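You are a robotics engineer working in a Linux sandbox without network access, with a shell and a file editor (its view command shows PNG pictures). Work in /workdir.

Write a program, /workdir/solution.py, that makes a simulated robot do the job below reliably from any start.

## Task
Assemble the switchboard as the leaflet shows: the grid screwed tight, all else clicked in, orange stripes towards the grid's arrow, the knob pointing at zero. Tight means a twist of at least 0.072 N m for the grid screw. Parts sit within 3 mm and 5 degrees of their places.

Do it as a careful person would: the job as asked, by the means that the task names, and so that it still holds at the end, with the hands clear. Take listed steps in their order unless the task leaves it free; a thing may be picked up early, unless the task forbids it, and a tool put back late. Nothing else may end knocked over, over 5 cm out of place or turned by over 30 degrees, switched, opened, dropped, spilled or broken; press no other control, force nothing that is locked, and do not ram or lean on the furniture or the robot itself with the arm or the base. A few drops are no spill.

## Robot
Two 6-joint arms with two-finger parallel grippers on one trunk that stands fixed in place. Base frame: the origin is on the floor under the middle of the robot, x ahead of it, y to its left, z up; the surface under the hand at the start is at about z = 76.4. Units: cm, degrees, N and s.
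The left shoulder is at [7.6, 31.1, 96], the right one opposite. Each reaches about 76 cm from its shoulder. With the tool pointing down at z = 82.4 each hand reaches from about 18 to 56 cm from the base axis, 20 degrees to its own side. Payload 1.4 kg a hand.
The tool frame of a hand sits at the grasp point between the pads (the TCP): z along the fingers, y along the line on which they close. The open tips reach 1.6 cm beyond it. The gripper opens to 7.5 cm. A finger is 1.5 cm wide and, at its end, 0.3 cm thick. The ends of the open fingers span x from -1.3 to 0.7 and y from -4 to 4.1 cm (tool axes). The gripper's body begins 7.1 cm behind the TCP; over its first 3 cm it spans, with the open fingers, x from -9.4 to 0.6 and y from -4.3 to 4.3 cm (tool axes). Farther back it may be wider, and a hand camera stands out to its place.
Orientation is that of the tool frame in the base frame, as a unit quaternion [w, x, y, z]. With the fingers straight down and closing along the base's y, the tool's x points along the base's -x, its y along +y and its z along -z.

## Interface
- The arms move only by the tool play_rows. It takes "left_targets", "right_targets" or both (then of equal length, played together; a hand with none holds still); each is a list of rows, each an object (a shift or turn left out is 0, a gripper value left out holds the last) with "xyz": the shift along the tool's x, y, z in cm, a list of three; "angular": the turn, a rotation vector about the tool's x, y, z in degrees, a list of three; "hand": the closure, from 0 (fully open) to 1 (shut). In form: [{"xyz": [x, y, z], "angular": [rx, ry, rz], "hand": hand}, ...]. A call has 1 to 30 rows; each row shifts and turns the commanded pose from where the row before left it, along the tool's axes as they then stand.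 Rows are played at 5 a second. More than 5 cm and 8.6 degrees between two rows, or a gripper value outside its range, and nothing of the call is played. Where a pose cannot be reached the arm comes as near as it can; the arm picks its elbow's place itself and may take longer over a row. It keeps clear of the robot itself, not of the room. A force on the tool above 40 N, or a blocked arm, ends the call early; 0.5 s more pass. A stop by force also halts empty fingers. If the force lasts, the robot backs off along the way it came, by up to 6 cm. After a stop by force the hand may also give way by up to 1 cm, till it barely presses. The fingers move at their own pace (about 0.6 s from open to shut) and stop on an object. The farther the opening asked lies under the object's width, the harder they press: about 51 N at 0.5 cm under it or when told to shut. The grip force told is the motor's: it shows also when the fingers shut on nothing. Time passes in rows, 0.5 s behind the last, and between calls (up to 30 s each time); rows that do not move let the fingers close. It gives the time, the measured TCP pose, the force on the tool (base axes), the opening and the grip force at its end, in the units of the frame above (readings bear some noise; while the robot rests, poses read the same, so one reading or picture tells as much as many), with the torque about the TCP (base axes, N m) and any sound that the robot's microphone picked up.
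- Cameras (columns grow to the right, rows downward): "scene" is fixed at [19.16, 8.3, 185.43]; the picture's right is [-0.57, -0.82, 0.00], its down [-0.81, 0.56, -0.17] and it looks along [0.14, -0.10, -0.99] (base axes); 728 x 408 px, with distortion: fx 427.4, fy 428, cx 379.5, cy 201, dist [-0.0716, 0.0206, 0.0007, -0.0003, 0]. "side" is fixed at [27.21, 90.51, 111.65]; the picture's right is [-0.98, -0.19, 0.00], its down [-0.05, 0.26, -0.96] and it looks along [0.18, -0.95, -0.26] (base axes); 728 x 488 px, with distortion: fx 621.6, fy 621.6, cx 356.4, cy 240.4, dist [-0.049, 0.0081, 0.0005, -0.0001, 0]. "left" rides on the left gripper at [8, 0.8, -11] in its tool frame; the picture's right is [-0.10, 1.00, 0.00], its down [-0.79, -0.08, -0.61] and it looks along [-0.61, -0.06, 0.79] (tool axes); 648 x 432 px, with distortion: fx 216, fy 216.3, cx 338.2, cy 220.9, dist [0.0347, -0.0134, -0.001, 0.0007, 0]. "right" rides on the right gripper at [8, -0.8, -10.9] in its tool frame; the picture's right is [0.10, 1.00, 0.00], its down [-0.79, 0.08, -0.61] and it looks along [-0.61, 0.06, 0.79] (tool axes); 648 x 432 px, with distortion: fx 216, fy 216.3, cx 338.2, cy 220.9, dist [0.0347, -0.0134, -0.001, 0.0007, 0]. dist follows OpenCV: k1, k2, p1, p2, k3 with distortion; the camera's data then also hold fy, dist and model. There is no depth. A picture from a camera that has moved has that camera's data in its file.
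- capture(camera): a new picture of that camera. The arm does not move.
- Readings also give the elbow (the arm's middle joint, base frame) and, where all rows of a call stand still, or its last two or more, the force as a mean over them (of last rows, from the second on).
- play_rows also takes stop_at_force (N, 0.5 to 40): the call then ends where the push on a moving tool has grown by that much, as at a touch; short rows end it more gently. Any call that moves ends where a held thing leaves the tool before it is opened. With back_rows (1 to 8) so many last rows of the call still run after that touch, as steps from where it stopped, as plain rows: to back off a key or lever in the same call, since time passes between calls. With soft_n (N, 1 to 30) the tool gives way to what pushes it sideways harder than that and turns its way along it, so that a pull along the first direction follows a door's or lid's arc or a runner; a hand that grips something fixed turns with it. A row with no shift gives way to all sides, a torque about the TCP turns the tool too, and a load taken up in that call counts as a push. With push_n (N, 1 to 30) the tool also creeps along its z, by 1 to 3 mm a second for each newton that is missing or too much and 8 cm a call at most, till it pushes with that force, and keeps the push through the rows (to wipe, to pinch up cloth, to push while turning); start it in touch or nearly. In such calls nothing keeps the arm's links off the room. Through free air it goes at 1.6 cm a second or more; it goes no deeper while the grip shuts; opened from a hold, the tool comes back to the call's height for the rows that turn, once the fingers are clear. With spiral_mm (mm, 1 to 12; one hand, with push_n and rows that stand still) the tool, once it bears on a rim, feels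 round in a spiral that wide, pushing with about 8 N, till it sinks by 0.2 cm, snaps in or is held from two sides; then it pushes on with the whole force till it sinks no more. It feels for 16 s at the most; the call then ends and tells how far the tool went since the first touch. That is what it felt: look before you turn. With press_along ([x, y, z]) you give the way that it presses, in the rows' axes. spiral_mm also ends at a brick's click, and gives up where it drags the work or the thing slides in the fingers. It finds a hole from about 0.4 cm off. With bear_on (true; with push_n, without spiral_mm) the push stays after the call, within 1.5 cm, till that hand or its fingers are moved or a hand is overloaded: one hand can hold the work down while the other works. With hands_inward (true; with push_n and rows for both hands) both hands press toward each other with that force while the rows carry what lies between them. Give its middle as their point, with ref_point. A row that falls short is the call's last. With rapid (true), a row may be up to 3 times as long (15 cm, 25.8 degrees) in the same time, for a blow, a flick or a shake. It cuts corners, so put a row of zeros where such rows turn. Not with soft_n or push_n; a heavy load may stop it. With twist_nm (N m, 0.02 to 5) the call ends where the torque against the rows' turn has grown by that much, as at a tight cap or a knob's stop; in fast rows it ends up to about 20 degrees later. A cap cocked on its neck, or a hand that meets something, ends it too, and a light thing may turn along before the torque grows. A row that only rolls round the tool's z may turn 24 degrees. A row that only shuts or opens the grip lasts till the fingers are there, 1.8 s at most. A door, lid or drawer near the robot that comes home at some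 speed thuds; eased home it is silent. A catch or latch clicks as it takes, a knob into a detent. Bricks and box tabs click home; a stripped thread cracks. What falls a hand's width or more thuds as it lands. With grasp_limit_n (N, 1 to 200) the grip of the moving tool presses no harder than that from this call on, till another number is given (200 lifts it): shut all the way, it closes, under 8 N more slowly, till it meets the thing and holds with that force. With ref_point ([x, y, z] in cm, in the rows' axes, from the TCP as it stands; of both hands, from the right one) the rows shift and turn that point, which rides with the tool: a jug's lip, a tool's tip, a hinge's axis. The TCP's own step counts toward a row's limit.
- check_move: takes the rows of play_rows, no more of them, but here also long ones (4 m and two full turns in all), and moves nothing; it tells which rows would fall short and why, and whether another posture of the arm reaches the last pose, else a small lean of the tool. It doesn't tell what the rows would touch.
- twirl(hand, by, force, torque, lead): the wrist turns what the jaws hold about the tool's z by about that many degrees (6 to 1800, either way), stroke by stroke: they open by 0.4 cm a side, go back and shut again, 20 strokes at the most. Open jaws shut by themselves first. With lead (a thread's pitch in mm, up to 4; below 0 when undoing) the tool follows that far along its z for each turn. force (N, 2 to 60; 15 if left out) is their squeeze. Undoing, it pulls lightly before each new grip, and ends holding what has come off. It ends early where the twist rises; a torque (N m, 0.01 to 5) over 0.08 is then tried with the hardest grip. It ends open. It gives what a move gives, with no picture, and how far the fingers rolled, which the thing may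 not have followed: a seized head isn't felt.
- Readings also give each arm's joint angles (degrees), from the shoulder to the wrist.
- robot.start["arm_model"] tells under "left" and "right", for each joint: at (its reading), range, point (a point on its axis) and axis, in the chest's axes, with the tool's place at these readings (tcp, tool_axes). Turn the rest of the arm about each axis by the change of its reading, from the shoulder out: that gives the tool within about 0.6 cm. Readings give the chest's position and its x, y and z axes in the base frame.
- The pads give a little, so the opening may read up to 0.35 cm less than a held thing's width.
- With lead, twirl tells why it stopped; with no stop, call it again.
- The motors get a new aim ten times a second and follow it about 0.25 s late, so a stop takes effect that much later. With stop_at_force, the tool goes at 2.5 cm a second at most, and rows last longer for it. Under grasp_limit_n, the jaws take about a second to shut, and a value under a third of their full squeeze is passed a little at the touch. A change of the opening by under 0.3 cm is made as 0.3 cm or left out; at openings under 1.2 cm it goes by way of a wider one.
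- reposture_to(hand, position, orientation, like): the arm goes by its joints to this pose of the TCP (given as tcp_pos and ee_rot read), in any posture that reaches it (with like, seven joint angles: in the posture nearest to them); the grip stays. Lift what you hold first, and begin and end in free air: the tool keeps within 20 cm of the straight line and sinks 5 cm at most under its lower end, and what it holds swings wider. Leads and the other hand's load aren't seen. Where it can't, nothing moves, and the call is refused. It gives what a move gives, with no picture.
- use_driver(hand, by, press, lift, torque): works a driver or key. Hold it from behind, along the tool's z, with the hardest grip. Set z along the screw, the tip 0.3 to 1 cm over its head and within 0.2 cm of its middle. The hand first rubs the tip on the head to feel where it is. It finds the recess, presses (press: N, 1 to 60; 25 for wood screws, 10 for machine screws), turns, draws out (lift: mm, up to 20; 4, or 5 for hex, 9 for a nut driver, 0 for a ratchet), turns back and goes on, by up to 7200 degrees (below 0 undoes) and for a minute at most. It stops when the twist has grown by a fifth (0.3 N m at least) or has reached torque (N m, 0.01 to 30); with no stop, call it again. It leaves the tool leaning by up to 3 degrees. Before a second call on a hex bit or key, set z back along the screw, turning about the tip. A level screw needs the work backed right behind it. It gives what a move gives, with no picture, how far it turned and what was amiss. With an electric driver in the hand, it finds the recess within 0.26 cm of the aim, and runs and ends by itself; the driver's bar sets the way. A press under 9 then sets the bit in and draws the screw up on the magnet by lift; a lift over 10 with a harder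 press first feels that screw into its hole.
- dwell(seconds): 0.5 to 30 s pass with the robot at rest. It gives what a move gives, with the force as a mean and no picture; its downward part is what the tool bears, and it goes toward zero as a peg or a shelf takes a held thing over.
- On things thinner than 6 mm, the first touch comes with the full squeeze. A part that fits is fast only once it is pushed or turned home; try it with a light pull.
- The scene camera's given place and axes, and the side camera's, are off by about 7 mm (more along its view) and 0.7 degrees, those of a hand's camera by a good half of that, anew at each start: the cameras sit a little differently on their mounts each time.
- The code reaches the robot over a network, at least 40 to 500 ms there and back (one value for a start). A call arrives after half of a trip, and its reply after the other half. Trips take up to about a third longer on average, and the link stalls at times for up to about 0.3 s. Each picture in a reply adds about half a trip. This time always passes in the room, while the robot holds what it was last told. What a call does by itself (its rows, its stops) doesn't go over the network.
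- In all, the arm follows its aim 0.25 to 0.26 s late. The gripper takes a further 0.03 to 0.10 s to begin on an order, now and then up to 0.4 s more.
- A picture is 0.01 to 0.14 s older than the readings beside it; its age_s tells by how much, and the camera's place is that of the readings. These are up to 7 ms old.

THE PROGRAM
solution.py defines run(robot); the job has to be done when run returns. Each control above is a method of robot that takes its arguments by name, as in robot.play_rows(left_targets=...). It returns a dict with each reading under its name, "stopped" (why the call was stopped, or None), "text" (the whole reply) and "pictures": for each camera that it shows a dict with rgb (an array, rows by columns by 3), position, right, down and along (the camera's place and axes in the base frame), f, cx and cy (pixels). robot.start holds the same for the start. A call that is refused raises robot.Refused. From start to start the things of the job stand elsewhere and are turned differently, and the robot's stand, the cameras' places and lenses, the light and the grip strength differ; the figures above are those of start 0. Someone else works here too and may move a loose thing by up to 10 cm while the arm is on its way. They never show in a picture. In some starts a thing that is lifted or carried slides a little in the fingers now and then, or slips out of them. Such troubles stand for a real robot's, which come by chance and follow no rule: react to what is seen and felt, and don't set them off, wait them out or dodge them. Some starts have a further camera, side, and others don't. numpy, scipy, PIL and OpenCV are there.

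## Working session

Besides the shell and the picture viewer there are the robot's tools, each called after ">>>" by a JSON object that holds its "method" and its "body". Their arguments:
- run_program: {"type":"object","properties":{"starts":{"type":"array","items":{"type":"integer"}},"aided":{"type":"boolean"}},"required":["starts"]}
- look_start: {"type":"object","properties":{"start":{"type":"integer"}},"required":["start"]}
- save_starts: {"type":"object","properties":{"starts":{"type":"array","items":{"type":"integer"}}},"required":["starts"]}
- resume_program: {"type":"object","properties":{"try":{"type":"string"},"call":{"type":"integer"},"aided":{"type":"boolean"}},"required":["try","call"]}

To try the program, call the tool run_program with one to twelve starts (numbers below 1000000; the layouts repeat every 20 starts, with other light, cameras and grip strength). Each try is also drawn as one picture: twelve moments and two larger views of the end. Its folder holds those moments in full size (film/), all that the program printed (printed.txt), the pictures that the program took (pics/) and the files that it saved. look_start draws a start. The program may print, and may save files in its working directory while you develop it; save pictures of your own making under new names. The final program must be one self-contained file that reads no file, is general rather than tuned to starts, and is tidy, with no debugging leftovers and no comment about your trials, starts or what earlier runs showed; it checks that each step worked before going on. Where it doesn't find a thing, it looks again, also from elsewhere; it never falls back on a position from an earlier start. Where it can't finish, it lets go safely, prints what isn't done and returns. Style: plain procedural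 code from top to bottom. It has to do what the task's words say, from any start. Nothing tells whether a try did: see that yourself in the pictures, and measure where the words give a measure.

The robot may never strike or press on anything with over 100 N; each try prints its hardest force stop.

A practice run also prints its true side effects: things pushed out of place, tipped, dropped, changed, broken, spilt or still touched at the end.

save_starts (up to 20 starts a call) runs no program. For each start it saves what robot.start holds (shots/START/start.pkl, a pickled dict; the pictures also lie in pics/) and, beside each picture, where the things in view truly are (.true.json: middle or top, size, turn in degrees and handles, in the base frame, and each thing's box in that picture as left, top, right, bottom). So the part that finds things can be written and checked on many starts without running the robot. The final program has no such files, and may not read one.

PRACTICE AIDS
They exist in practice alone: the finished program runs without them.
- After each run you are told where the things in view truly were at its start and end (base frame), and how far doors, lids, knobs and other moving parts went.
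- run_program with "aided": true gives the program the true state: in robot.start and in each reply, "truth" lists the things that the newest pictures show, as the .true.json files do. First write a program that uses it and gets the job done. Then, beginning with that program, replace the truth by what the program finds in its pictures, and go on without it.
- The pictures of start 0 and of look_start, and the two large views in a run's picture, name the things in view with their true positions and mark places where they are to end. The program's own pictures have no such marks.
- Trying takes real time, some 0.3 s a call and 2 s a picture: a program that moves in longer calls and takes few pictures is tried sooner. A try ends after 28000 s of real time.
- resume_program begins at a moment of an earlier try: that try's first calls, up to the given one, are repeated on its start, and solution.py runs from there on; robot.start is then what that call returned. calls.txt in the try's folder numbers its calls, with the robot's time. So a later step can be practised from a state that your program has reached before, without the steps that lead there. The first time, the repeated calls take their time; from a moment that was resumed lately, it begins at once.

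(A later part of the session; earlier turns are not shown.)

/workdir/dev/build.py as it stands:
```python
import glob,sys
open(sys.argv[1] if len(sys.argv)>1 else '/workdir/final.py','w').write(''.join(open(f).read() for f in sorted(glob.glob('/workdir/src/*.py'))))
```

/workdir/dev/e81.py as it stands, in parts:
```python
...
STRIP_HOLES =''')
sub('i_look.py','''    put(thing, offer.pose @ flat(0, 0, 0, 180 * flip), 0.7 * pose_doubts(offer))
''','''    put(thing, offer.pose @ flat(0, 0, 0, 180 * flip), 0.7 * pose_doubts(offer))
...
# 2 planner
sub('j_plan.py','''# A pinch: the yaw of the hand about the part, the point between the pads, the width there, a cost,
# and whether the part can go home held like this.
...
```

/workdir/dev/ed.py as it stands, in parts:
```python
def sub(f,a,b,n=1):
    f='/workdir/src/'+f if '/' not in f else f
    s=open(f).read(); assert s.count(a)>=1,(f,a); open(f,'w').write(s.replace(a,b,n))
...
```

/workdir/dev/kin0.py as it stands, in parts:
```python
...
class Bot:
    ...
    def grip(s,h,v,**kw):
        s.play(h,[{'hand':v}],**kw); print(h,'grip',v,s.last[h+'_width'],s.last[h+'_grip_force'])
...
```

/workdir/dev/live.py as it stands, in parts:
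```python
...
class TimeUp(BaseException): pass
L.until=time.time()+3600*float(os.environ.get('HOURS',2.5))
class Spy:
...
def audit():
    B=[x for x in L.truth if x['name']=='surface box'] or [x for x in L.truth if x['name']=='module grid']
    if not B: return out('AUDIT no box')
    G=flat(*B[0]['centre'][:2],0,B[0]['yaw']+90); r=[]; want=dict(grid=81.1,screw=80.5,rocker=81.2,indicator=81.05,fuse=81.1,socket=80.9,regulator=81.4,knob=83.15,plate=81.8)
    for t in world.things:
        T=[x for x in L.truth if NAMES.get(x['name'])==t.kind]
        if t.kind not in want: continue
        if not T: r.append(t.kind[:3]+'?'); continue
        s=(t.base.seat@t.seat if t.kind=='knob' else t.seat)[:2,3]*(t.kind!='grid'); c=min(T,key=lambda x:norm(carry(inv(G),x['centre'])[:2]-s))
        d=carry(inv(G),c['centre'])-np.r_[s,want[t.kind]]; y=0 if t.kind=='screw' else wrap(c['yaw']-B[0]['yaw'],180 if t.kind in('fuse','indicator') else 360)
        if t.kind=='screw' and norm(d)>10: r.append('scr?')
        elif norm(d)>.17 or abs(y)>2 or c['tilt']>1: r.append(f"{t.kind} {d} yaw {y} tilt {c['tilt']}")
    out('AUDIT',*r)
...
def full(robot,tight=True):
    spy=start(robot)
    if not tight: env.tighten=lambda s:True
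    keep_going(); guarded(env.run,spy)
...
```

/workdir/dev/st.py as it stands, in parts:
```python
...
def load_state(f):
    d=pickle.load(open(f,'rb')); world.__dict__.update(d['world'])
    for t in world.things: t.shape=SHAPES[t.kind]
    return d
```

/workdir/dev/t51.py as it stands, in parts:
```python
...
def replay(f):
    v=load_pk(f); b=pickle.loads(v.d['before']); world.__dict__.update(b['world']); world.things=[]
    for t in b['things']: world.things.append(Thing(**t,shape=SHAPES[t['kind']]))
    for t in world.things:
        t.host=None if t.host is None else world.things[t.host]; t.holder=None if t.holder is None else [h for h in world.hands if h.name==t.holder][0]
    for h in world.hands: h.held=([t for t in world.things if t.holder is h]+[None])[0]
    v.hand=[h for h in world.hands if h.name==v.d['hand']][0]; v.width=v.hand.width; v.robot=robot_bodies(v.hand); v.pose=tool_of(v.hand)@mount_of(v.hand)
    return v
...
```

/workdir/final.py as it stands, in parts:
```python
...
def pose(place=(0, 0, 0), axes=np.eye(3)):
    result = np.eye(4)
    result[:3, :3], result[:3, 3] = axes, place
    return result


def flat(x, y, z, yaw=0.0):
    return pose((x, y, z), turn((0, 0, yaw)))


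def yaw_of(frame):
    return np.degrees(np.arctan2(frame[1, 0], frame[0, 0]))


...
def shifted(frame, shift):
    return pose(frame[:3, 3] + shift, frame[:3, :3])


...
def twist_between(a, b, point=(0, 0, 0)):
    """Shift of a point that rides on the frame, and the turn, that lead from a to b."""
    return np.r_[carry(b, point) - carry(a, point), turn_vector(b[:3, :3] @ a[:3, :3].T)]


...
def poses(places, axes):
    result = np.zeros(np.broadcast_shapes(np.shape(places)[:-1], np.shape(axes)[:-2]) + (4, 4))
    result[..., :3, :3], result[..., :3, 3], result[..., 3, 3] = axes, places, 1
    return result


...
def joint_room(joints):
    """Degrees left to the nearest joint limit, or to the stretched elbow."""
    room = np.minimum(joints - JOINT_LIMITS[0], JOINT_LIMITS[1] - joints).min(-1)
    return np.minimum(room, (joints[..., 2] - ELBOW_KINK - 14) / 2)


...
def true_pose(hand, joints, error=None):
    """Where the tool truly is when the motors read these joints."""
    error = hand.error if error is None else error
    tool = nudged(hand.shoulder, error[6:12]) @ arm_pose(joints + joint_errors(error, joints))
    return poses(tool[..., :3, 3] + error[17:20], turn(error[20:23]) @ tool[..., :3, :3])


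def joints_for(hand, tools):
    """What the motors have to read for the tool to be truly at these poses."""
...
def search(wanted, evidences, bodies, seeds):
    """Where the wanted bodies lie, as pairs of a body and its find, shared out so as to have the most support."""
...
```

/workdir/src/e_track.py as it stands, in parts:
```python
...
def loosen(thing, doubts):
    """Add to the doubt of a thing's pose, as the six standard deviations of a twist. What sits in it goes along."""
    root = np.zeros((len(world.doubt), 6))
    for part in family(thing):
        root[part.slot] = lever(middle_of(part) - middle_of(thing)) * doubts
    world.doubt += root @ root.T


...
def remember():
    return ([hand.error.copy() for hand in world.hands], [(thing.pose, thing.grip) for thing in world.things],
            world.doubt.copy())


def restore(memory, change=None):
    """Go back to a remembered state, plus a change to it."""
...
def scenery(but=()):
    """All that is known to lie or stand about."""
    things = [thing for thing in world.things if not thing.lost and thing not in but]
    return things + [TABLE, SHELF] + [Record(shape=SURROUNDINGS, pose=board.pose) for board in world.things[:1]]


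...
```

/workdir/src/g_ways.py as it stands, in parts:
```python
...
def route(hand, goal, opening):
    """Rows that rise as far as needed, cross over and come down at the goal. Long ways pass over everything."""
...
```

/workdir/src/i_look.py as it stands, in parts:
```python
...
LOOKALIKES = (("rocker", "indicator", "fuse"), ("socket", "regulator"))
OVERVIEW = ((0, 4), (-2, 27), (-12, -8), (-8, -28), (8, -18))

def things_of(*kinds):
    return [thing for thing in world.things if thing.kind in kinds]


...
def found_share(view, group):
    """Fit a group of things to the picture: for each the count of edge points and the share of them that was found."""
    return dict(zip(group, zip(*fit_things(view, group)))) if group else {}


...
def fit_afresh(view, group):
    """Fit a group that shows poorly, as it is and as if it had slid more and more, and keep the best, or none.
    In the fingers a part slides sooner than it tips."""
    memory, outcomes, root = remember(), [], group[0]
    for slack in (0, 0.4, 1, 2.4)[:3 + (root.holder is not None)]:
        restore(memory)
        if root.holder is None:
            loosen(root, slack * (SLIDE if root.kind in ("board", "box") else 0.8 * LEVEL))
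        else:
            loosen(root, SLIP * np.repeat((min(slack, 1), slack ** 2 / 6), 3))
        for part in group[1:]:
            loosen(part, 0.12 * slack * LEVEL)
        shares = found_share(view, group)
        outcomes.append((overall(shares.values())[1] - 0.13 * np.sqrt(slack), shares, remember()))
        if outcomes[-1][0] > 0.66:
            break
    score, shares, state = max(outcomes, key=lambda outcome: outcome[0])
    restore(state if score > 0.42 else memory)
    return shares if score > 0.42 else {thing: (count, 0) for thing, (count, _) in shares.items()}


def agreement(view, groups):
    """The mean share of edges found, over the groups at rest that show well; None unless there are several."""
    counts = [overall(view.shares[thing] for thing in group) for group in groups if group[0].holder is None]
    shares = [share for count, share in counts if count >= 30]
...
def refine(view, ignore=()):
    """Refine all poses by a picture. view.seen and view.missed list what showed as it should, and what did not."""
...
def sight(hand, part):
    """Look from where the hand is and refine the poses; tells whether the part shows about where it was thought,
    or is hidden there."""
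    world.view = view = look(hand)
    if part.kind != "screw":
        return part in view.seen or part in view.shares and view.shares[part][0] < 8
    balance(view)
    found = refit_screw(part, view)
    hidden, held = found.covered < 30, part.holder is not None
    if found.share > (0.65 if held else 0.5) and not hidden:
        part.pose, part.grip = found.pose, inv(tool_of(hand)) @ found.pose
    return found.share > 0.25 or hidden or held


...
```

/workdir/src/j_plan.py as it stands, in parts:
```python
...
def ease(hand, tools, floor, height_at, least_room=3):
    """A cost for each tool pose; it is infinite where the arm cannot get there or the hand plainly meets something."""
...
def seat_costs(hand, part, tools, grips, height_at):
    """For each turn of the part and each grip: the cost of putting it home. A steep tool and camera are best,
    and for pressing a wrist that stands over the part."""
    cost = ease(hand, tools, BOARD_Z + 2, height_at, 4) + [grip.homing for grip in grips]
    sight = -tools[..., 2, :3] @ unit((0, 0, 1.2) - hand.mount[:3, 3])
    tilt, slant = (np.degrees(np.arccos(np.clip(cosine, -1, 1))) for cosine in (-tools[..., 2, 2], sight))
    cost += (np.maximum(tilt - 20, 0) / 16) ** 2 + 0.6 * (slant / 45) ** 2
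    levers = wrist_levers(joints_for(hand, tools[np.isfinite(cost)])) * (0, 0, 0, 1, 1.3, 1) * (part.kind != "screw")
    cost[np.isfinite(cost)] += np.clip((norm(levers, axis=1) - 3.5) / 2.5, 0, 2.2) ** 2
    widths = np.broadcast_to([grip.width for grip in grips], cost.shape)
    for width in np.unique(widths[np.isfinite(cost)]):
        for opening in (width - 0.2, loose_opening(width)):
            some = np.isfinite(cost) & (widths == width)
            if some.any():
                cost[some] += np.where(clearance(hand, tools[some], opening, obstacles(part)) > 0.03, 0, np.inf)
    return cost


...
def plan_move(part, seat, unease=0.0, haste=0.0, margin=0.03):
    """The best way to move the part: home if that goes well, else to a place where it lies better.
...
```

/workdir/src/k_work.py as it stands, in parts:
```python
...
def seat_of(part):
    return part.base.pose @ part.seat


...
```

View /workdir/v/t.png

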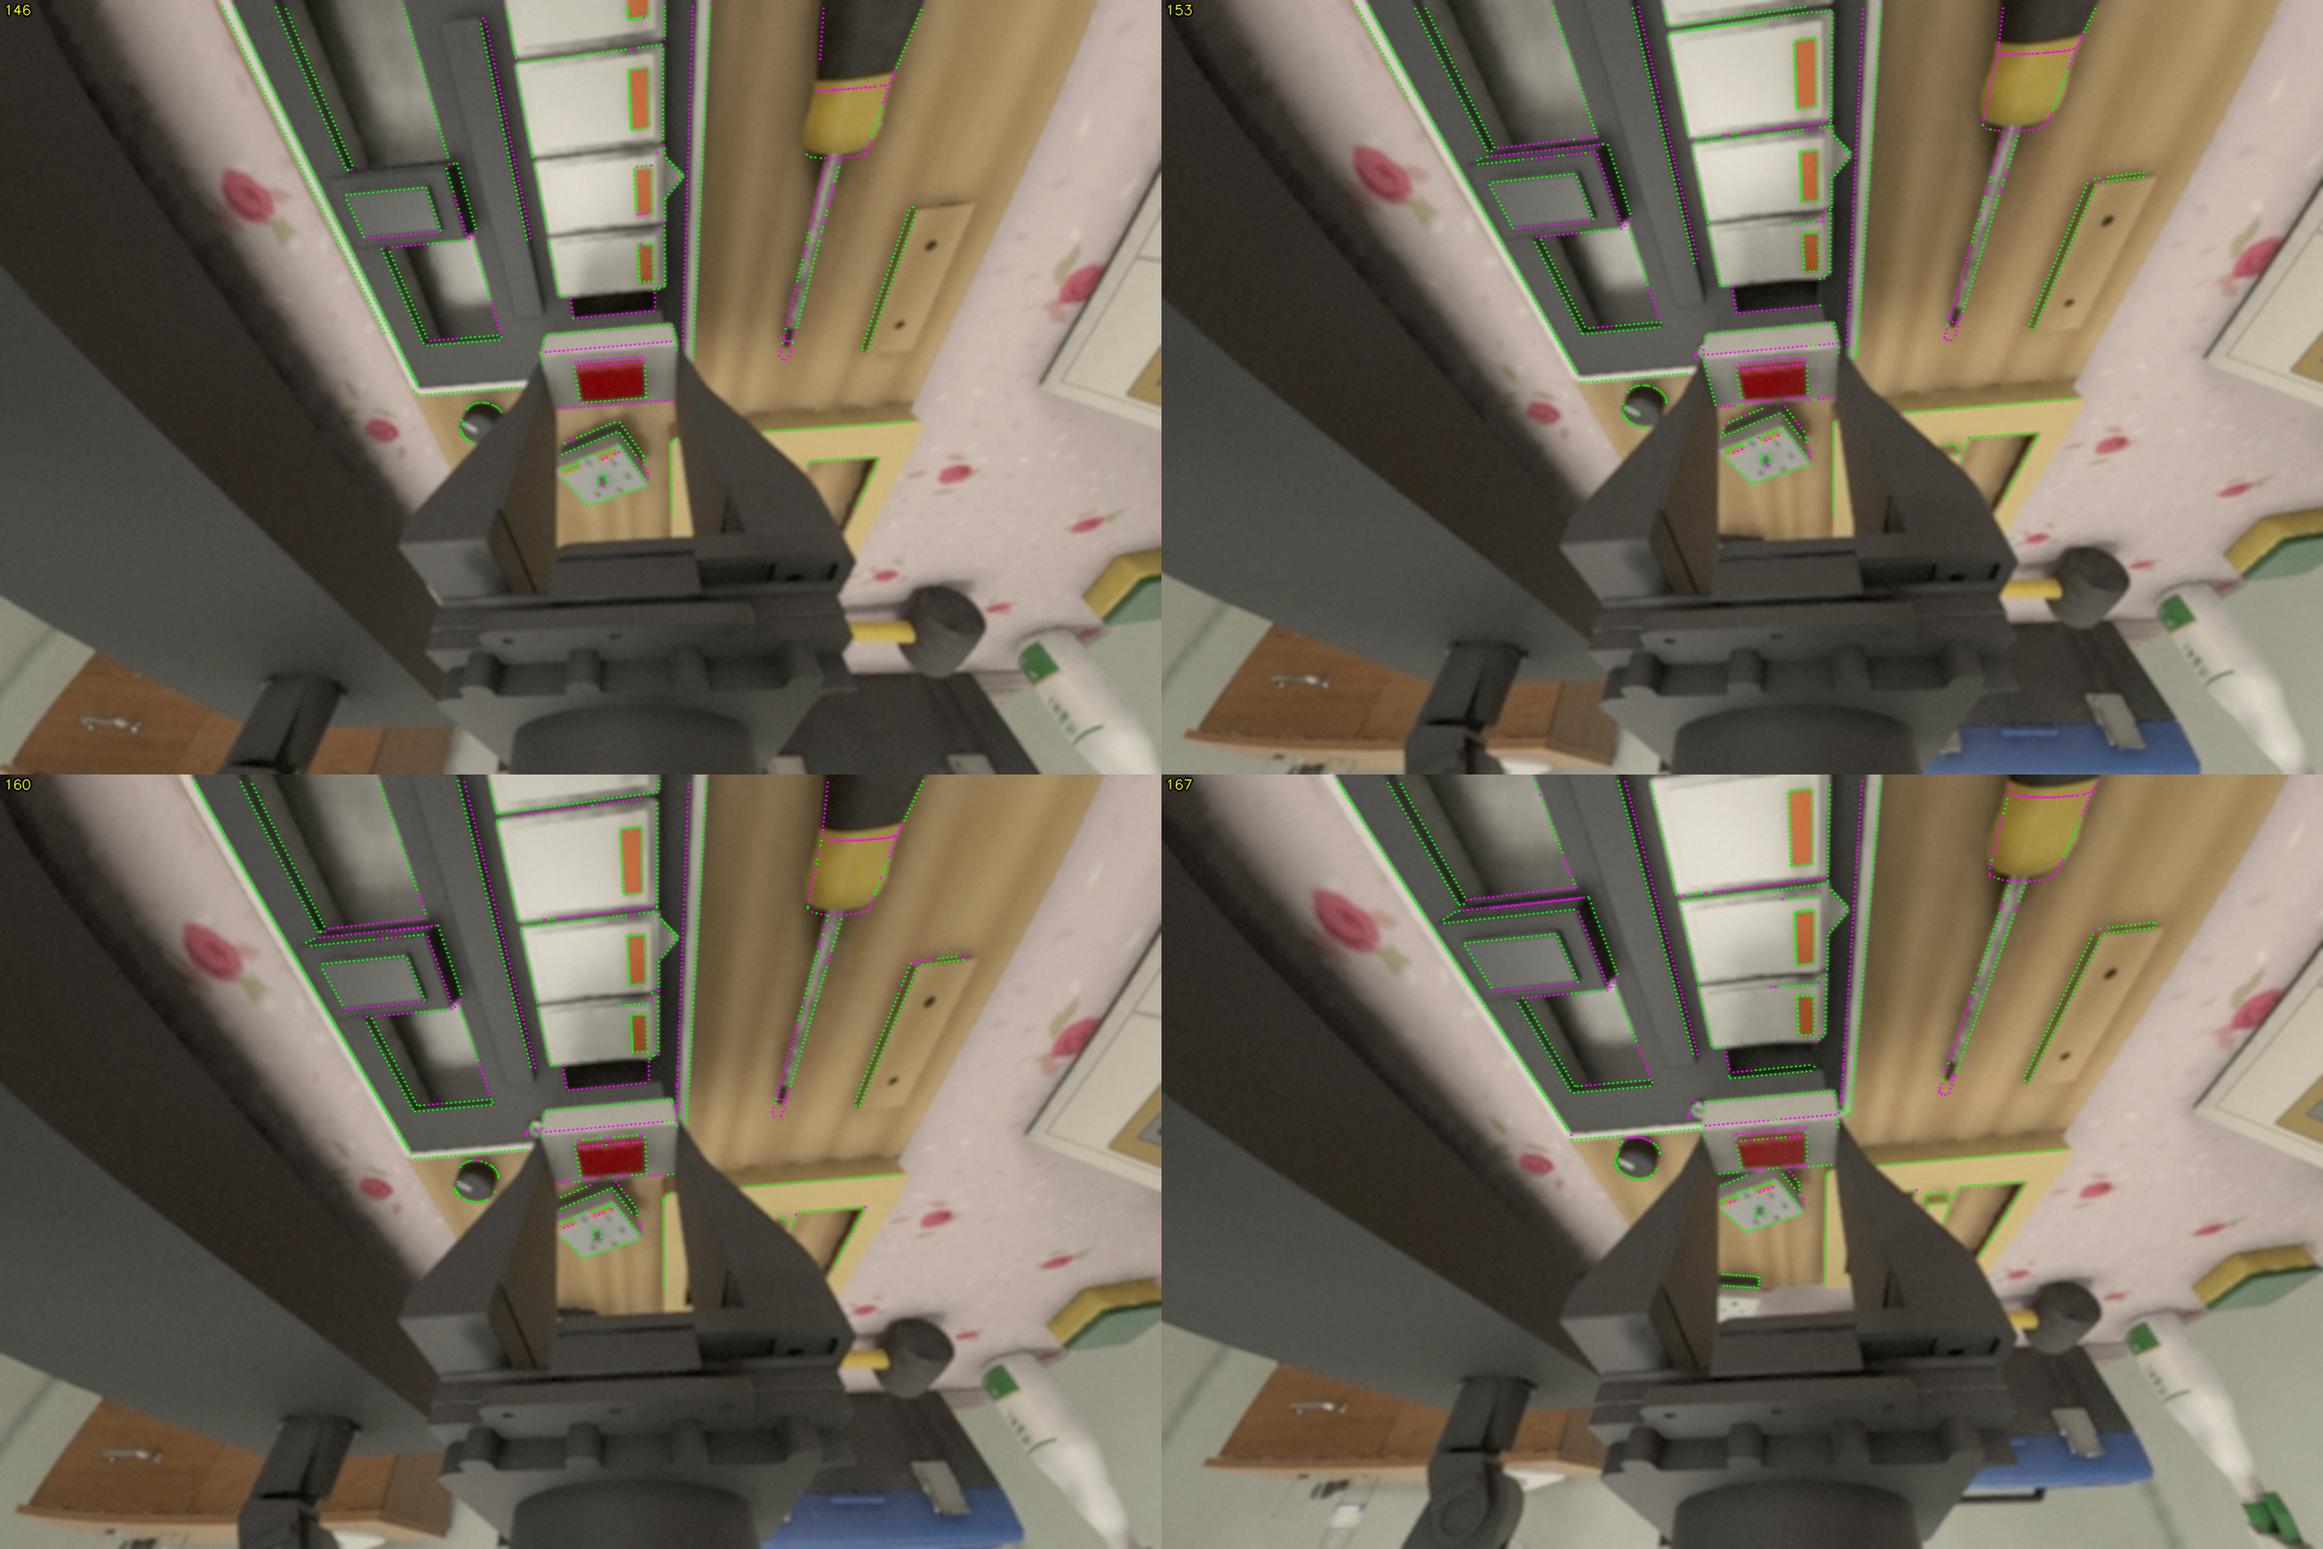

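```bash
cd /workdir/dev; cat t51.py; sed -n '/ c55[0-9] .*plan/,/FIT rocker ->/p' ../runs/049_start52/log.txt | sed -E 's/ +/ /g' | cut -c1-170 | head -40; sed -n '/ c50[0-9] .*plan/,/ c53[0-9] .*plan/p' ../runs/049_start58/log.txt | sed -E 's/ +/ /g' | cut -c1-170 | head -30
```

```text
# t51.py RUN START n.. : replay refine from the state before each picture
from env import *
import env
np.set_printoptions(suppress=True,precision=2,linewidth=200)
def replay(f):
    v=load_pk(f); b=pickle.loads(v.d['before']); world.__dict__.update(b['world']); world.things=[]
    for t in b['things']: world.things.append(Thing(**t,shape=SHAPES[t['kind']]))
    for t in world.things:
        t.host=None if t.host is None else world.things[t.host]; t.holder=None if t.holder is None else [h for h in world.hands if h.name==t.holder][0]
    for h in world.hands: h.held=([t for t in world.things if t.holder is h]+[None])[0]
    v.hand=[h for h in world.hands if h.name==v.d['hand']][0]; v.width=v.hand.width; v.robot=robot_bodies(v.hand); v.pose=tool_of(v.hand)@mount_of(v.hand)
    return v
if __name__=='__main__':
  for n in sys.argv[3:]:
    v=replay(f'/workdir/runs/{sys.argv[1]}_start{sys.argv[2]}/p{int(n):03d}.pk'); e=v.hand.error.copy(); p=v.pose; t0=time.time()
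    refine(v); print(n,' '.join(f'{t.kind[:3]}:{c}/{s:.1f}' for t,(c,s) in v.shares.items() if c>8),twist_between(p,v.pose),(v.hand.error-e)[:6],'%.1fs'%(time.time()-t0))
 970 c554 plan left HOME cost 1.8 tilt 13 hold 12 w4.6 open 6.2 pad [0.15 1.35] lean 0 away [0. 0. 3.5]
 975 c556 . p115 l 
 977 c558 . p116 l 
 981 c562 . p117 l roc:81/0.7 
 981 c562 take True w 4.52 g 57.0 slip [ 0.01 -0. -0.03 0.23 -1.5 -0.24] TRUE d[-0.02 0.02 0. ] yaw 1 tilt 0
 985 c564 afresh box [ 0.69 -0.61 -0. -0.01 0.01 -0.5 ] 731/0.86
 985 c564 . p118 l roc:75/0.7 ALL OFF
 989 c566 afresh box [ 0.93 -0.91 0.04 0.1 0.1 -0.66] 689/0.87
 989 c566 afresh indicator [ 0.08 -0.27 0. -0.01 0.01 0.23] 58/0.54
 989 c566 . p119 l roc:72/0.7 
 989 c566 slide FAILED left room -7 F [-1. 1. -0.]
 989 c566 line_up False off [-0.84 1.69 3.88 1.06 -1.74 2.93] TRUE d[-0.14 0.16 0.08] yaw 6 tilt 4
 989 c566 put_home False off [-0.84 1.69 3.88 1.06 -1.74 2.93] TRUE d[-0.14 0.16 0.08] yaw 6 tilt 4
 994 c569 . p120 l roc:95/0.6 
 1000 c573 set_down rocker[34.6, 13.5, 78.9] yaw -8 tilt 0
 1001 c575 . p121 l 
 1003 c577 . p122 l 
 1003 c577 inspect True rocker[34.6, 13.6, 79.1] yaw -8 tilt 1 TRUE d[-0.18 -0.05 0.06] yaw -8 tilt 0
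 1003 c577 plan right HOME cost 1.9 tilt 19 hold 18 w4.6 open 6.2 pad [0.4 1.22] lean 0 away [0. 0. 3.5]
 1013 c580 . p123 r 
 1014 c582 . p124 r 
 1020 c587 . p125 r roc:83/0.5 
 1020 c587 take True w 4.52 g 56.7 slip [-0.1 0. 0.02 -0.22 -1.3 0.37] TRUE d[-0.15 -0.13 -0.06] yaw -8 tilt 0
 1024 c589 . p126 r roc:62/0.7 
 1027 c593 . p127 r roc:68/0.7 
 1028 c595 . p128 r roc:63/0.6 
 1028 c595 line_up True off [-0.07 -0.02 1.74 -0.56 0.16 0.01] TRUE d[-0.01 -0.01 -0. ] yaw 4 tilt 1
 1032 c598 press 4 lev [-1. -1. 0.] drift 0.00 bend 0.0 F 4 h 1.51
 1039 c604 press 4 lev [-1. -1. 0.] drift 0.07 bend 0.1 F 4 h 1.30
 1045 c610 press 4 lev [-1. -1. 0.] drift 0.04 bend 0.0 F 3 h 1.13
 1052 c614 bear CLICK calls 4 lev [-1. -1. 0.] drift 0.06 bend 0.3 F 5 h 0.09
 1055 c616 put_home True off [0. 0. 0. 0. 0. 0.] TRUE d[ 0.12 -0.01 0.03] yaw 3 tilt 0
 1055 c616 FIT rocker -> True cpu 124
 1070 c504 plan left HOME cost 1.3 tilt 7 hold 6 w4.6 open 6.2 pad [0.1 1.08] lean 0 away [0. 0. 3.5]
 1077 c506 . p102 l 
 1079 c508 . p103 l 
 1085 c512 . p104 l roc:80/0.8 
 1085 c512 take True w 4.51 g 50.7 slip [ 0.04 -0.01 0.04 0.2 -0.91 -0.2 ] TRUE d[-0.1 0.12 0.13] yaw 1 tilt 0
 1089 c514 afresh box [ 1.01 -0.72 0. 0. 0.03 -0.72] 580/0.87
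 1089 c514 . p105 l roc:63/0.7 ALL OFF
 1093 c516 afresh box [ 1.04 -0.8 0.03 0.06 0.06 -0.75] 630/0.85
 1093 c516 . p106 l roc:67/0.7 
 1093 c516 slide FAILED left room -7 F [-0. 1. -1.]
 1093 c516 line_up False off [-0.28 0.91 3.23 0.16 -2.17 -0.14] TRUE d[0.05 0.08 0.11] yaw -7 tilt 4
 1093 c516 put_home False off [-0.28 0.91 3.23 0.16 -2.17 -0.14] TRUE d[0.05 0.08 0.11] yaw -7 tilt 4
 1101 c519 . p107 l roc:80/0.8 
 1109 c523 set_down rocker[31.6, 10.5, 78.9] yaw 53 tilt 0
 1111 c525 . p108 l 
 1115 c527 . p109 l roc:59/0.3 MISSED rocker 
 1115 c527 inspect True rocker[31.5, 10.7, 79.1] yaw 54 tilt 2 TRUE d[-0.08 -0.06 0.06] yaw 54 tilt 0
 1115 c527 plan left HOME cost 1.8 tilt 18 hold 18 w4.6 open 6.2 pad [0.4 1.22] lean 0 away [0. 0. 3.5]
 1121 c529 . p110 l 
 1124 c531 . p111 l 
 1133 c537 . p112 l roc:84/0.7 
 1133 c537 take True w 4.51 g 50.9 slip [-0.07 -0. -0.04 0.25 -1.61 -0.14] TRUE d[-0.26 0.03 0.07] yaw 54 tilt 0
 1137 c539 . p113 l roc:58/0.6 
 1142 c543 afresh board [-0.06 -0.2 -0. 0. 0. 0.07] 147/0.97
 1142 c543 . p114 l roc:56/0.3 roc:65/0.7 MISSED rocker 
 1145 c545 . p115 l roc:56/0.4 roc:60/0.7 MISSED rocker 
 1149 c548 . p116 l roc:57/0.4 roc:64/0.7 MISSED rocker 
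 1149 c548 line_up True off [ 0.03 -0.14 1.88 -0.2 -0.01 -0.23] TRUE d[-0. 0.06 0.06] yaw -9 tilt 3
 1158 c553 press 4 lev [-3. 1. 0.] drift 0.11 bend 0.1 F 4 h 1.37
 1164 c557 press 4 lev [-3. 1. -0.] drift 0.02 bend 0.2 F 4 h 1.41
```

```bash
cd /workdir/dev; cat > t112.py <<'E'
from t51 import *
for run,st,ns in (('049',52,(117,118,119,120,121)),('049',58,(104,105,106,107)),('049',56,(109,110,111,132,133,134,135))):
  for n in ns:
    v=replay(f'/workdir/runs/{run}_start{st}/p{n:03d}.pk')
    B=[t for t in v.d['truth'] if t['name']=='surface box']
    est=[p for k,p,l in v.d['things'] if k=='box'][0]
    print(st,n,[(b['centre'],b['yaw']) for b in B],'est',est[:2,3],'%.1f'%yaw_of(est),'tool',v.d['tool'][:3,3],'J',v.hand.joints.round())
for n in (146,153,160,167):
    v=replay(f'/workdir/runs/052_start59/p{n:03d}.pk'); part=v.hand.held
    r=[]; m=remember()
    things=[t for t in scenery()[:-3] if t.kind not in('driver','screw') and t is not part]
    found_share(v,things); m=remember()
    for slack in (0,.4,1,2.4):
        restore(m); loosen(part, SLIP * np.repeat((min(slack, 1), slack ** 2 / 6), 3)); p0=part.pose
        r.append((found_share(v,[part])[part],twist_between(p0,part.pose).round(2)))
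    print(n,*r,sep='\n   ')
E
python3 t112.py; ../fn fair_shares
```

```text
52 117 [([39.8, -4.0, 79.1], -87.0)] est [39.49 -3.54] 3.6 tool [37.74 28.39 84.13] J [ -4.  16. 118.  42.  15.  87.]
52 118 [([40.5, -4.6, 79.1], -88.0)] est [40.2 -4.1] 3.1 tool [42.79 -4.3  86.26] J [-45.  69.  20.  79.   6.  40.]
52 119 [([40.6, -4.7, 79.1], -88.0)] est [40.43 -4.44] 3.0 tool [43.41 -5.12 86.93] J [-45.  69.  21.  79.   7.  40.]
52 120 [([40.6, -4.7, 79.1], -88.0)] est [40.37 -4.3 ] 3.1 tool [34.71 13.71 84.25] J [-32.  18. 115.  39.  13.  68.]
52 121 [([40.6, -4.7, 79.1], -88.0)] est [40.34 -4.25] 3.0 tool [32.9   8.98 84.68] J [-46.  28. 101.  51.  -2.  55.]
58 104 [([34.3, -8.4, 79.1], -98.0)] est [33.73 -8.03] -7.2 tool [32.17 18.93 83.85] J [-27.  13. 123.  39.   8.  62.]
58 105 [([35.3, -9.1, 79.1], -99.0)] est [34.75 -8.75] -7.9 tool [37.92 -7.85 85.89] J [-53.  69.  22.  83.   4.  44.]
58 106 [([35.3, -9.1, 79.1], -99.0)] est [34.79 -8.79] -8.0 tool [38.18 -8.4  86.03] J [-53.  70.  21.  82.   4.  44.]
58 107 [([35.3, -9.1, 79.1], -99.0)] est [34.74 -8.78] -8.0 tool [31.67 10.53 84.  ] J [-37.  23. 109.  40.   2.  -0.]
56 109 [([32.4, -12.5, 79.1], -83.0)] est [ 32.44 -12.35] 7.9 tool [29.89 14.66 84.03] J [-35.   8. 128.  33.  10.  49.]
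56 110 [([32.4, -12.5, 79.1], -83.0)] est [ 32.59 -12.84] 8.1 tool [ 35.75 -10.4   86.48] J [-55.  68.  23.  80.   5.  27.]
56 111 [([32.4, -12.5, 79.1], -83.0)] est [ 32.53 -12.54] 8.0 tool [28.81  2.69 84.33] J [-51.  22. 110.  34.   0.  -7.]
56 132 [([32.6, -12.4, 79.1], -82.0)] est [ 32.66 -12.23] 8.1 tool [29.47 20.61 84.14] J [-19.   0. 137.  33.  18.  64.]
56 133 [([32.6, -12.4, 79.1], -82.0)] est [ 32.65 -12.29] 8.1 tool [ 35.72 -12.54  86.1 ] J [-56.  69.  21.  76.   7.  25.]
56 134 [([32.6, -12.4, 79.1], -82.0)] est [ 32.73 -12.46] 8.0 tool [ 35.98 -12.94  86.23] J [-56.  69.  22.  75.   7.  25.]
56 135 [([32.6, -12.4, 79.1], -82.0)] est [ 32.69 -12.43] 8.1 tool [29.08  2.59 84.25] J [-51.  18. 116.  26.  -1.  -7.]
146
   ((np.int64(95), np.float64(0.3638922888616891)), array([ 0.  , -0.  , -0.01,  0.06, -0.01, -0.  ]))
   ((np.int64(95), np.float64(0.3638922888616891)), array([ 0.  , -0.02, -0.04,  0.06, -0.01, -0.01]))
   ((np.int64(98), np.float64(0.30612244897959184)), array([-0.01,  0.42, -0.22, -1.67, -0.07, -0.08]))
   ((np.int64(91), np.float64(0.3108320251177394)), array([-0.02,  0.95, -0.06,  5.73,  0.17, -0.26]))
153
   ((np.int64(94), np.float64(0.3458828405636916)), array([-0.  , -0.01, -0.02,  0.04, -0.07,  0.1 ]))
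   ((np.int64(87), np.float64(0.38408717719062546)), array([ 0.  , -0.1 , -0.17,  0.03,  0.04, -0.01]))
   ((np.int64(85), np.float64(0.3874057315233786)), array([ 0.  , -0.16, -0.26,  0.06,  0.01, -0.03]))
   ((np.int64(88), np.float64(0.49029056386651326)), array([-0.01,  0.17, -0.21,  7.57,  0.17, -0.02]))
160
   ((np.int64(83), np.float64(0.39295644114921224)), array([-0.  ,  0.  , -0.01,  0.1 ,  0.  ,  0.01]))
   ((np.int64(84), np.float64(0.385899814471243)), array([ 0.  , -0.05, -0.12,  0.03, -0.02, -0.03]))
   ((np.int64(88), np.float64(0.30357142857142855)), array([-0.02,  0.58, -0.31, -1.18, -0.04, -0.06]))
   ((np.int64(90), np.float64(0.26190476190476186)), array([-0.03,  1.14, -0.05,  4.97,  0.03,  0.05]))
167
   ((np.int64(83), np.float64(0.5594586136754811)), array([-0.  , -0.  , -0.01,  0.11, -0.05,  0.01]))
   ((np.int64(83), np.float64(0.5853413654618475)), array([ 0.  , -0.02, -0.05,  0.1 , -0.03, -0.  ]))
   ((np.int64(85), np.float64(0.5909090909090909)), array([-0.  , -0.04, -0.07,  0.24, -0.04, -0.  ]))
   ((np.int64(87), np.float64(0.5858384910109049)), array([ 0.01, -0.06, -0.11,  0.52, -0.23,  0.06]))
def fair_shares(marks, found, count):
    """Each body's count of edge points and the share found. A body that has slid along one of its axes still shows
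    the edges that run that way, so the worst of the axes weighs more."""
    at = 3 * marks.body + np.abs(marks.way).argmax(1)
    shown, hits = (np.bincount(at, weights, 3 * count).reshape(count, 3) for weights in (None, found))
    plain = hits.sum(1) / np.maximum(shown.sum(1), 1)
    return shown.sum(1), (plain + ((hits + 8 * plain[:, None]) / (shown + 8)).min(1)) / 2
```

```bash
cd /workdir/dev; cat > t113.py <<'E'
import glob,re,collections
H=collections.defaultdict(list)
for f in sorted(glob.glob('/workdir/runs/049_*/log.txt')):
    kind=None;n=0;lu=None
    for l in open(f):
        m=re.search(r'FIT (\w+)$',l)
        if m: kind=m[1]; n=0; hs=[]
        if 'line_up True' in l: lu=l[l.find('TRUE'):].strip(); hs.append('|')
        m=re.search(r'press 4 .* h ([-0-9.]+)',l)
        if m and lu: n+=1; hs.append(m[1])
        if 'put_home' in l and lu:
            H[kind].append(n)
            if n>3 and kind!='screw': print(f[14:25],kind,' '.join(hs),lu)
            lu=None;n=0;hs=[]
for k,v in H.items(): print(k,sorted(collections.Counter(v).items()))
E
python3 t113.py
```

```text
049_start41 fuse | 1.19 1.38 1.09 0.88 TRUE d[-0.01  0.15  0.1 ] yaw -175 tilt 3
049_start46 fuse | 1.29 1.32 1.24 0.98 TRUE d[0.01 0.14 0.07] yaw -178 tilt 3
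049_start49 rocker | 1.25 1.30 1.24 0.87 TRUE d[-0.02  0.17  0.08] yaw 3 tilt 3
049_start50 grid | 0.42 0.58 0.50 0.53 0.03 TRUE d[ 0.   -0.06  0.03] yaw 0 tilt 0
049_start52 rocker | 1.27 1.29 1.25 0.90 TRUE d[-0.04  0.03  0.06] yaw 3 tilt 2
049_start52 rocker | 1.36 1.33 1.29 1.27 1.02 TRUE d[-0.09  0.12  0.08] yaw 4 tilt 3
049_start52 plate | 0.74 0.64 0.69 0.78 0.37 TRUE d[ 0.01 -0.02 -0.04] yaw 3 tilt 0
049_start53 rocker | 1.31 1.39 1.12 1.48 1.35 0.90 TRUE d[-0.09  0.06  0.06] yaw 4 tilt 2
049_start53 rocker | 1.32 1.36 1.37 1.32 1.29 1.28 | 1.31 1.41 0.91 TRUE d[-0.05  0.02  0.07] yaw 5 tilt 1
049_start53 rocker | 1.43 1.42 1.46 1.48 1.06 TRUE d[ 0.02 -0.06  0.01] yaw 4 tilt 3
049_start56 rocker | 1.28 1.36 1.10 1.06 TRUE d[-0.07 -0.02  0.01] yaw 8 tilt 0
049_start56 fuse | 1.26 1.39 1.29 1.01 TRUE d[ 0.02 -0.17  0.16] yaw -173 tilt 1
049_start58 rocker | 1.34 1.30 1.31 1.31 1.16 0.92 TRUE d[0.02 0.06 0.14] yaw -8 tilt 2
049_start58 rocker | 1.37 1.41 1.33 1.30 1.23 0.95 TRUE d[-0.    0.06  0.06] yaw -9 tilt 3
049_start59 rocker | 1.08 1.10 1.22 1.12 1.34 1.04 TRUE d[-0.14  0.03  0.02] yaw 1 tilt 3
grid [(1, 9), (2, 4), (5, 1)]
screw [(1, 10), (2, 14)]
rocker [(1, 23), (2, 1), (3, 14), (4, 3), (5, 2), (6, 4), (9, 1)]
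fuse [(1, 6), (3, 2), (4, 3)]
indicator [(1, 5), (2, 2), (3, 3)]
socket [(1, 10), (3, 1)]
regulator [(1, 10), (2, 2)]
knob [(1, 11), (3, 1)]
plate [(1, 9), (2, 1), (5, 1)]
```

```bash
cd /workdir/dev; cat > /tmp/e2.py <<'E'
from ed import *
sub('i_look.py','''    score, shares, state = max(outcomes, key=lambda outcome: outcome[0])
    restore(state if score > 0.42 else memory)
    return shares if score > 0.42 else {thing: (count, 0) for thing, (count, _) in shares.items()}
''','''    score, shares, state = max(outcomes, key=lambda outcome: outcome[0])
    if score <= 0.42:
        restore(memory)
        faint = root.holder is not None and outcomes[0][0] > FAINT
        return {thing: (count, share * faint) for thing, (count, share) in outcomes[0][1].items()}
    restore(state)
    return shares
''')
sub('i_look.py','''OVERVIEW = (''','''FAINT = 0.3
OVERVIEW = (''')
sub('i_look.py','''        return part in view.seen or part in view.shares and view.shares[part][0] < 8
''','''        count, share = view.shares.get(part, (np.inf, 0))
        return part in view.seen or count < 8 or part.holder is not None and share > FAINT
''')
sub('i_look.py','''    In the fingers a part slides sooner than it tips."""''','''    In the fingers a part slides sooner than it tips, and one that shows faintly may well be as it was."""''')
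sub('j_plan.py','''    and for pressing a wrist that stands over the part."""
    cost = ease(hand, tools, BOARD_Z + 2, height_at, 4) + [grip.homing for grip in grips]
''','''    for pressing a wrist that stands over the part, and for getting there an arm that can also reach higher."""
    cost = ease(hand, tools, BOARD_Z + 2, height_at, 4) + [grip.homing for grip in grips]
    above = poses(tools[np.isfinite(cost)][:, :3, 3] + 5 * UP, tools[np.isfinite(cost)][:, :3, :3])
    cost[np.isfinite(cost)] += np.clip((2 - joint_room(joints_for(hand, above))) / 2, 0, 3)
''')
E
PYTHONPATH=. python3 /tmp/e2.py; cat > t114.py <<'E'
from st import *
import t51
for n in (146,153,160,167):
    v=t51.replay(f'/workdir/runs/052_start59/p{n:03d}.pk'); refine(v); print(n,v.shares[v.hand.held])
# plans for all parts from the first state of each full run
for f in sorted(glob.glob('/workdir/runs/049_start*/')):
    S=sorted(glob.glob(f+'*[0-9]*.state'),key=lambda s:int(''.join(c for c in os.path.basename(s) if c.isdigit())))
    r=[]
    for s in S:
        kind=''.join(c for c in os.path.basename(s)[:-6] if not c.isdigit())
        if kind not in ('rocker','grid','plate','socket','screw'): continue
        load_state(s)
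        for t in world.things: t.misses=[]
        c=[t for t in things_of(kind) if t.host is None and not t.lost]
        if not c: continue
        p=min(c,key=lambda t:-t.seat[1,3])
        pl=plan_move(p,seat_of(p)); r.append(f"{kind[:3]} "+('NONE' if pl is None else f"{pl.hand.name[0]}{'H' if pl.home else 's'}{pl.cost:.1f}"))
    print(f[-3:-1],*r,flush=True)
E
timeout 400 python3 t114.py; for s in 41 46 47 49 50 51 52 53 55 56 58 59; do echo -n "$s "; awk '/FIT [a-z]+$/{k=$NF; p=1} p&&/ plan /{if(k~/rocker|grid|plate|socket|screw/) printf "%s %s%s%s ",substr(k,1,3),substr($4,1,1),substr($5,1,1),$7; p=0}' ../runs/049_start$s/log.txt; echo; done
```

```text
146 (np.int64(94), np.float64(0.3681476846057572))
153 (np.int64(93), np.float64(0.3424102778941489))
160 (np.int64(83), np.float64(0.39936669755946863))
167 (np.int64(83), np.float64(0.54631513065248))
41 gri lH1.3 scr rH2.9 scr ls11.9 roc lH0.9 roc lH0.9 roc lH1.0 roc lH1.1 soc lH0.9 pla rH1.7
46 gri lH1.4 scr rs8.5 scr rs12.6 roc lH0.9 roc lH0.9 roc lH0.9 roc lH1.1 soc rH0.9 pla rH1.2
47 gri lH1.1 scr lH2.9 scr rH3.2 roc lH0.8 roc lH0.9 roc lH0.9 roc lH1.1 soc rH2.6 pla rH1.8
49 gri lH1.6 scr rH4.0 scr rs12.2 roc lH1.2 roc lH1.1 roc lH1.5 roc lH1.8 soc rH1.5 pla rs7.1
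50 gri lH2.4 scr rs8.5 scr rs7.3 roc rH1.0 roc rH1.5 roc rH2.0 roc rH4.0 soc rH0.9 pla rH1.2
51 gri lH1.2 scr ls6.7 scr lH1.2 roc lH0.8 roc lH0.8 roc lH0.8 roc lH1.0 soc lH1.1 pla rH1.2
52 gri lH1.6 scr rH1.4 scr rs8.6 roc lH1.1 roc lH1.1 roc lH1.4 roc lH1.9 soc rs4.2 pla rH1.2
53 gri lH1.7 scr rH4.0 scr rH4.5 roc lH1.1 roc lH1.0 roc lH1.1 roc lH1.5 soc rs4.4 pla rs7.1
55 gri lH10.1 scr rs7.6 scr rs11.3 roc rH2.6 roc rH4.8 roc ls4.9 roc ls4.8 soc rH1.3 pla rs7.4
56 gri lH1.6 scr rs6.8 scr rs7.4 roc rH0.9 roc rH1.1 roc rH1.7 roc rH2.2 soc rH1.0 pla rH1.0
58 gri lH1.4 scr rH0.8 scr rH0.8 roc rH1.0 roc lH1.0 roc lH1.4 roc lH2.0 soc rs4.4 pla rH1.0
59 gri lH1.2 scr ls8.8 scr lH3.2 roc lH0.8 roc lH0.8 roc lH0.9 roc lH1.0 soc rs4.5 pla rH1.2
41 gri lH1.1 scr rH2.7 scr ls12.0 roc lH0.9 roc lH0.9 roc lH1.0 roc lH1.1 soc lH1.1 pla rH1.7 
46 gri lH1.2 scr rs8.3 scr rs12.4 roc lH0.8 roc lH0.9 roc lH1.0 roc lH1.1 soc rH1.0 pla rH1.2 
47 gri lH1.1 scr lH3.0 scr rH3.0 roc lH0.8 roc lH0.9 roc lH0.9 roc lH1.1 soc rH2.1 pla rH1.8 
49 gri lH1.5 scr rH3.7 scr rs12.0 roc lH1.1 roc lH1.1 roc lH1.4 roc lH1.8 soc rH1.6 pla rs7.1 
50 gri lH2.2 scr rs8.6 scr rs7.0 roc rH1.0 roc rH1.5 roc rH2.3 roc ls4.3 soc rH0.9 pla rH1.2 
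51 gri lH1.0 scr ls6.9 scr lH1.2 roc lH0.8 roc lH0.8 roc lH0.9 roc lH1.0 soc lH1.1 pla rH1.2 
52 gri lH1.3 scr rH1.1 scr rs8.2 roc lH0.9 roc lH1.0 roc lH1.4 roc lH1.8 soc rs4.2 pla rH1.2 
53 gri lH1.5 scr rH3.7 scr rH4.5 roc lH1.0 roc lH1.1 roc lH1.1 roc lH1.5 soc rs4.4 pla rs7.2 
55 gri lH9.9 scr rs7.2 scr rs11.8 roc rH2.4 roc rH4.8 roc ls4.7 roc ls4.6 soc rH1.2 pla rs7.4 
56 gri lH1.4 scr rs6.8 scr rs7.2 roc rH0.9 roc lH1.2 roc lH1.5 roc lH2.1 soc rH1.1 pla rH1.0 
58 gri lH1.2 scr rH0.8 scr rH0.8 roc lH0.9 roc lH1.0 roc lH1.3 roc lH1.8 soc rH1.0 pla rH1.0 
59 gri lH1.0 scr ls8.6 scr lH5.7 roc lH0.8 roc lH0.8 roc lH0.9 roc lH1.0 soc rs4.5 pla rH1.2 
```

```bash
cd /workdir/dev; cat > t115.py <<'E'
from t51 import *
for st,n,y in ((52,117,-2.6),(58,104,0),(56,109,0),(56,132,-2.6)):
    v=replay(f'/workdir/runs/049_start{st}/p{n:03d}.pk'); refine(v); h=v.hand; p=h.held; g=things_of('grid')[0]
    seat=g.pose@flat(3.9,y,-.88)
    for z in (0,1.8,4.4,5):
        T=shifted(seat,z*UP)@inv(p.grip); j=joints_for(h,T); print(st,z,T[:3,3],j.round(),joint_room(j).round(1))
    h.aim=None; goal=shifted(seat,4.4*UP)@inv(p.grip)
    import env
    W=[]; old=env.rows_through; env.rows_through=lambda h,j:(W.append(j),old(h,j))[1]
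    route(h,goal,None); env.rows_through=old
    for j in W[0][-6:]: print('    ',j.round(),true_pose(h,j)[:3,3])
E
python3 t115.py; grep -n "FIT rocker$" ../runs/049_start5[268]/log.txt
```

```text
52 0 [43.42 -5.69 83.01] [-45.  65.  37.  67.   9.  43.] 4.4
52 1.8 [43.42 -5.69 84.81] [-45.  66.  31.  72.   9.  43.] 1.6
52 4.4 [43.42 -5.69 87.41] [-45.  72.  14.  86.   7.  41.] -7.0
52 5 [43.42 -5.69 88.01] [-45.  72.  14.  87.   7.  41.] -7.0
     [-31.  51.  48.  74.  10.  56.] [47.18  6.97 90.01]
     [-36.  58.  36.  79.   9.  51.] [46.27  2.99 89.64]
     [-40.  64.  25.  83.   8.  46.] [44.62 -0.71 89.05]
     [-45.  71.  14.  88.   7.  41.] [42.3  -3.98 88.27]
     [-45.  72.  14.  88.   6.  40.] [42.13 -3.52 87.44]
     [-45.  72.  14.  86.   7.  41.] [42.61 -4.29 86.93]
58 0 [37.51 -8.47 82.79] [-53.  66.  36.  72.   6.  43.] 4.3
58 1.8 [37.51 -8.47 84.59] [-53.  66.  31.  77.   6.  43.] 1.7
58 4.4 [37.51 -8.47 87.19] [-53.  73.  14.  90.   4.  45.] -7.0
58 5 [37.51 -8.47 87.79] [-53.  73.  14.  90.   4.  45.] -7.0
     [-36.  32.  81.  62.   7.  56.] [38.96  8.49 89.69]
     [-40.  41.  67.  69.   6.  53.] [40.09  4.37 89.95]
     [-44.  50.  50.  76.   6.  51.] [40.31  0.12 89.73]
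     [-48.  61.  33.  83.   5.  48.] [39.35 -3.93 88.94]
     [-53.  72.  14.  91.   4.  45.] [37.11 -7.22 87.57]
     [-53.  73.  14.  90.   4.  45.] [37.35 -7.54 86.21]
56 0 [ 36.19 -11.93  82.96] [-56.  65.  37.  66.   5.  24.] 4.7
56 1.8 [ 36.19 -11.93  84.76] [-56.  66.  32.  70.   5.  24.] 2.0
56 4.4 [ 36.19 -11.93  87.36] [-55.  73.  14.  85.   5.  26.] -7.0
56 5 [ 36.19 -11.93  87.96] [-55.  72.  14.  85.   5.  26.] -7.0
     [-42.  27.  86.  56.   9.  42.] [36.28  4.59 90.29]
     [-44.  36.  72.  62.   8.  38.] [37.58  0.68 90.65]
     [-48.  47.  55.  69.   7.  35.] [38.12 -3.4  90.45]
     [-51.  58.  35.  77.   6.  31.] [37.56 -7.34 89.51]
     [-55.  71.  14.  86.   5.  26.] [ 35.59 -10.41  87.75]
     [-55.  73.  14.  85.   5.  26.] [ 35.83 -10.76  86.4 ]
56 0 [ 36.81 -14.39  82.77] [-56.  66.  36.  61.   7.  23.] 4.0
56 1.8 [ 36.81 -14.39  84.57] [-56.  67.  30.  66.   7.  23.] 1.1
56 4.4 [ 36.81 -14.39  87.17] [-56.  73.  14.  79.   8.  25.] -7.0
56 5 [ 36.81 -14.39  87.77] [-56.  73.  14.  80.   8.  25.] -7.0
     [-40.  39.  66.  63.  12.  42.] [40.89  1.15 91.62]
     [-44.  47.  53.  67.  11.  38.] [40.85 -2.77 91.1 ]
     [-48.  55.  40.  72.  10.  34.] [40.04 -6.52 90.2 ]
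     [-52.  63.  27.  76.   9.  30.] [38.45 -9.9  88.93]
     [-56.  72.  14.  81.   8.  25.] [ 36.15 -12.7   87.38]
     [-56.  73.  14.  79.   8.  25.] [ 36.39 -13.04  86.03]
../runs/049_start52/log.txt:191:  798 c423  FIT rocker
../runs/049_start52/log.txt:209:  842 c454  FIT rocker
../runs/049_start52/log.txt:230:  897 c499  FIT rocker
../runs/049_start52/log.txt:252:  962 c550  FIT rocker
../runs/049_start56/log.txt:186:  890 c431  FIT rocker
../runs/049_start56/log.txt:204:  934 c462  FIT rocker
../runs/049_start56/log.txt:223:  989 c498  FIT rocker
../runs/049_start56/log.txt:280: 1171 c606  FIT rocker
../runs/049_start58/log.txt:175:  891 c399  FIT rocker
../runs/049_start58/log.txt:193:  952 c432  FIT rocker
../runs/049_start58/log.txt:216: 1062 c500  FIT rocker
../runs/049_start58/log.txt:258: 1208 c586  FIT rocker
```

```bash
cd /workdir; sed -i "s/os.environ.get('HOURS',2.5)/os.environ.get('HOURS',1.45)/" dev/live.py; (cd dev; python3 build.py; python3 lint.py ../final.py); rm -rf /tmp/src_053; cp -r src /tmp/src_053; cat > solution.py <<'E'
import sys; sys.path.insert(0,'/workdir/dev')
from live import *
def run(robot): full(robot)
E
```

```text
unused: []
fields never read: []
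twice: set()
long lines: []
```

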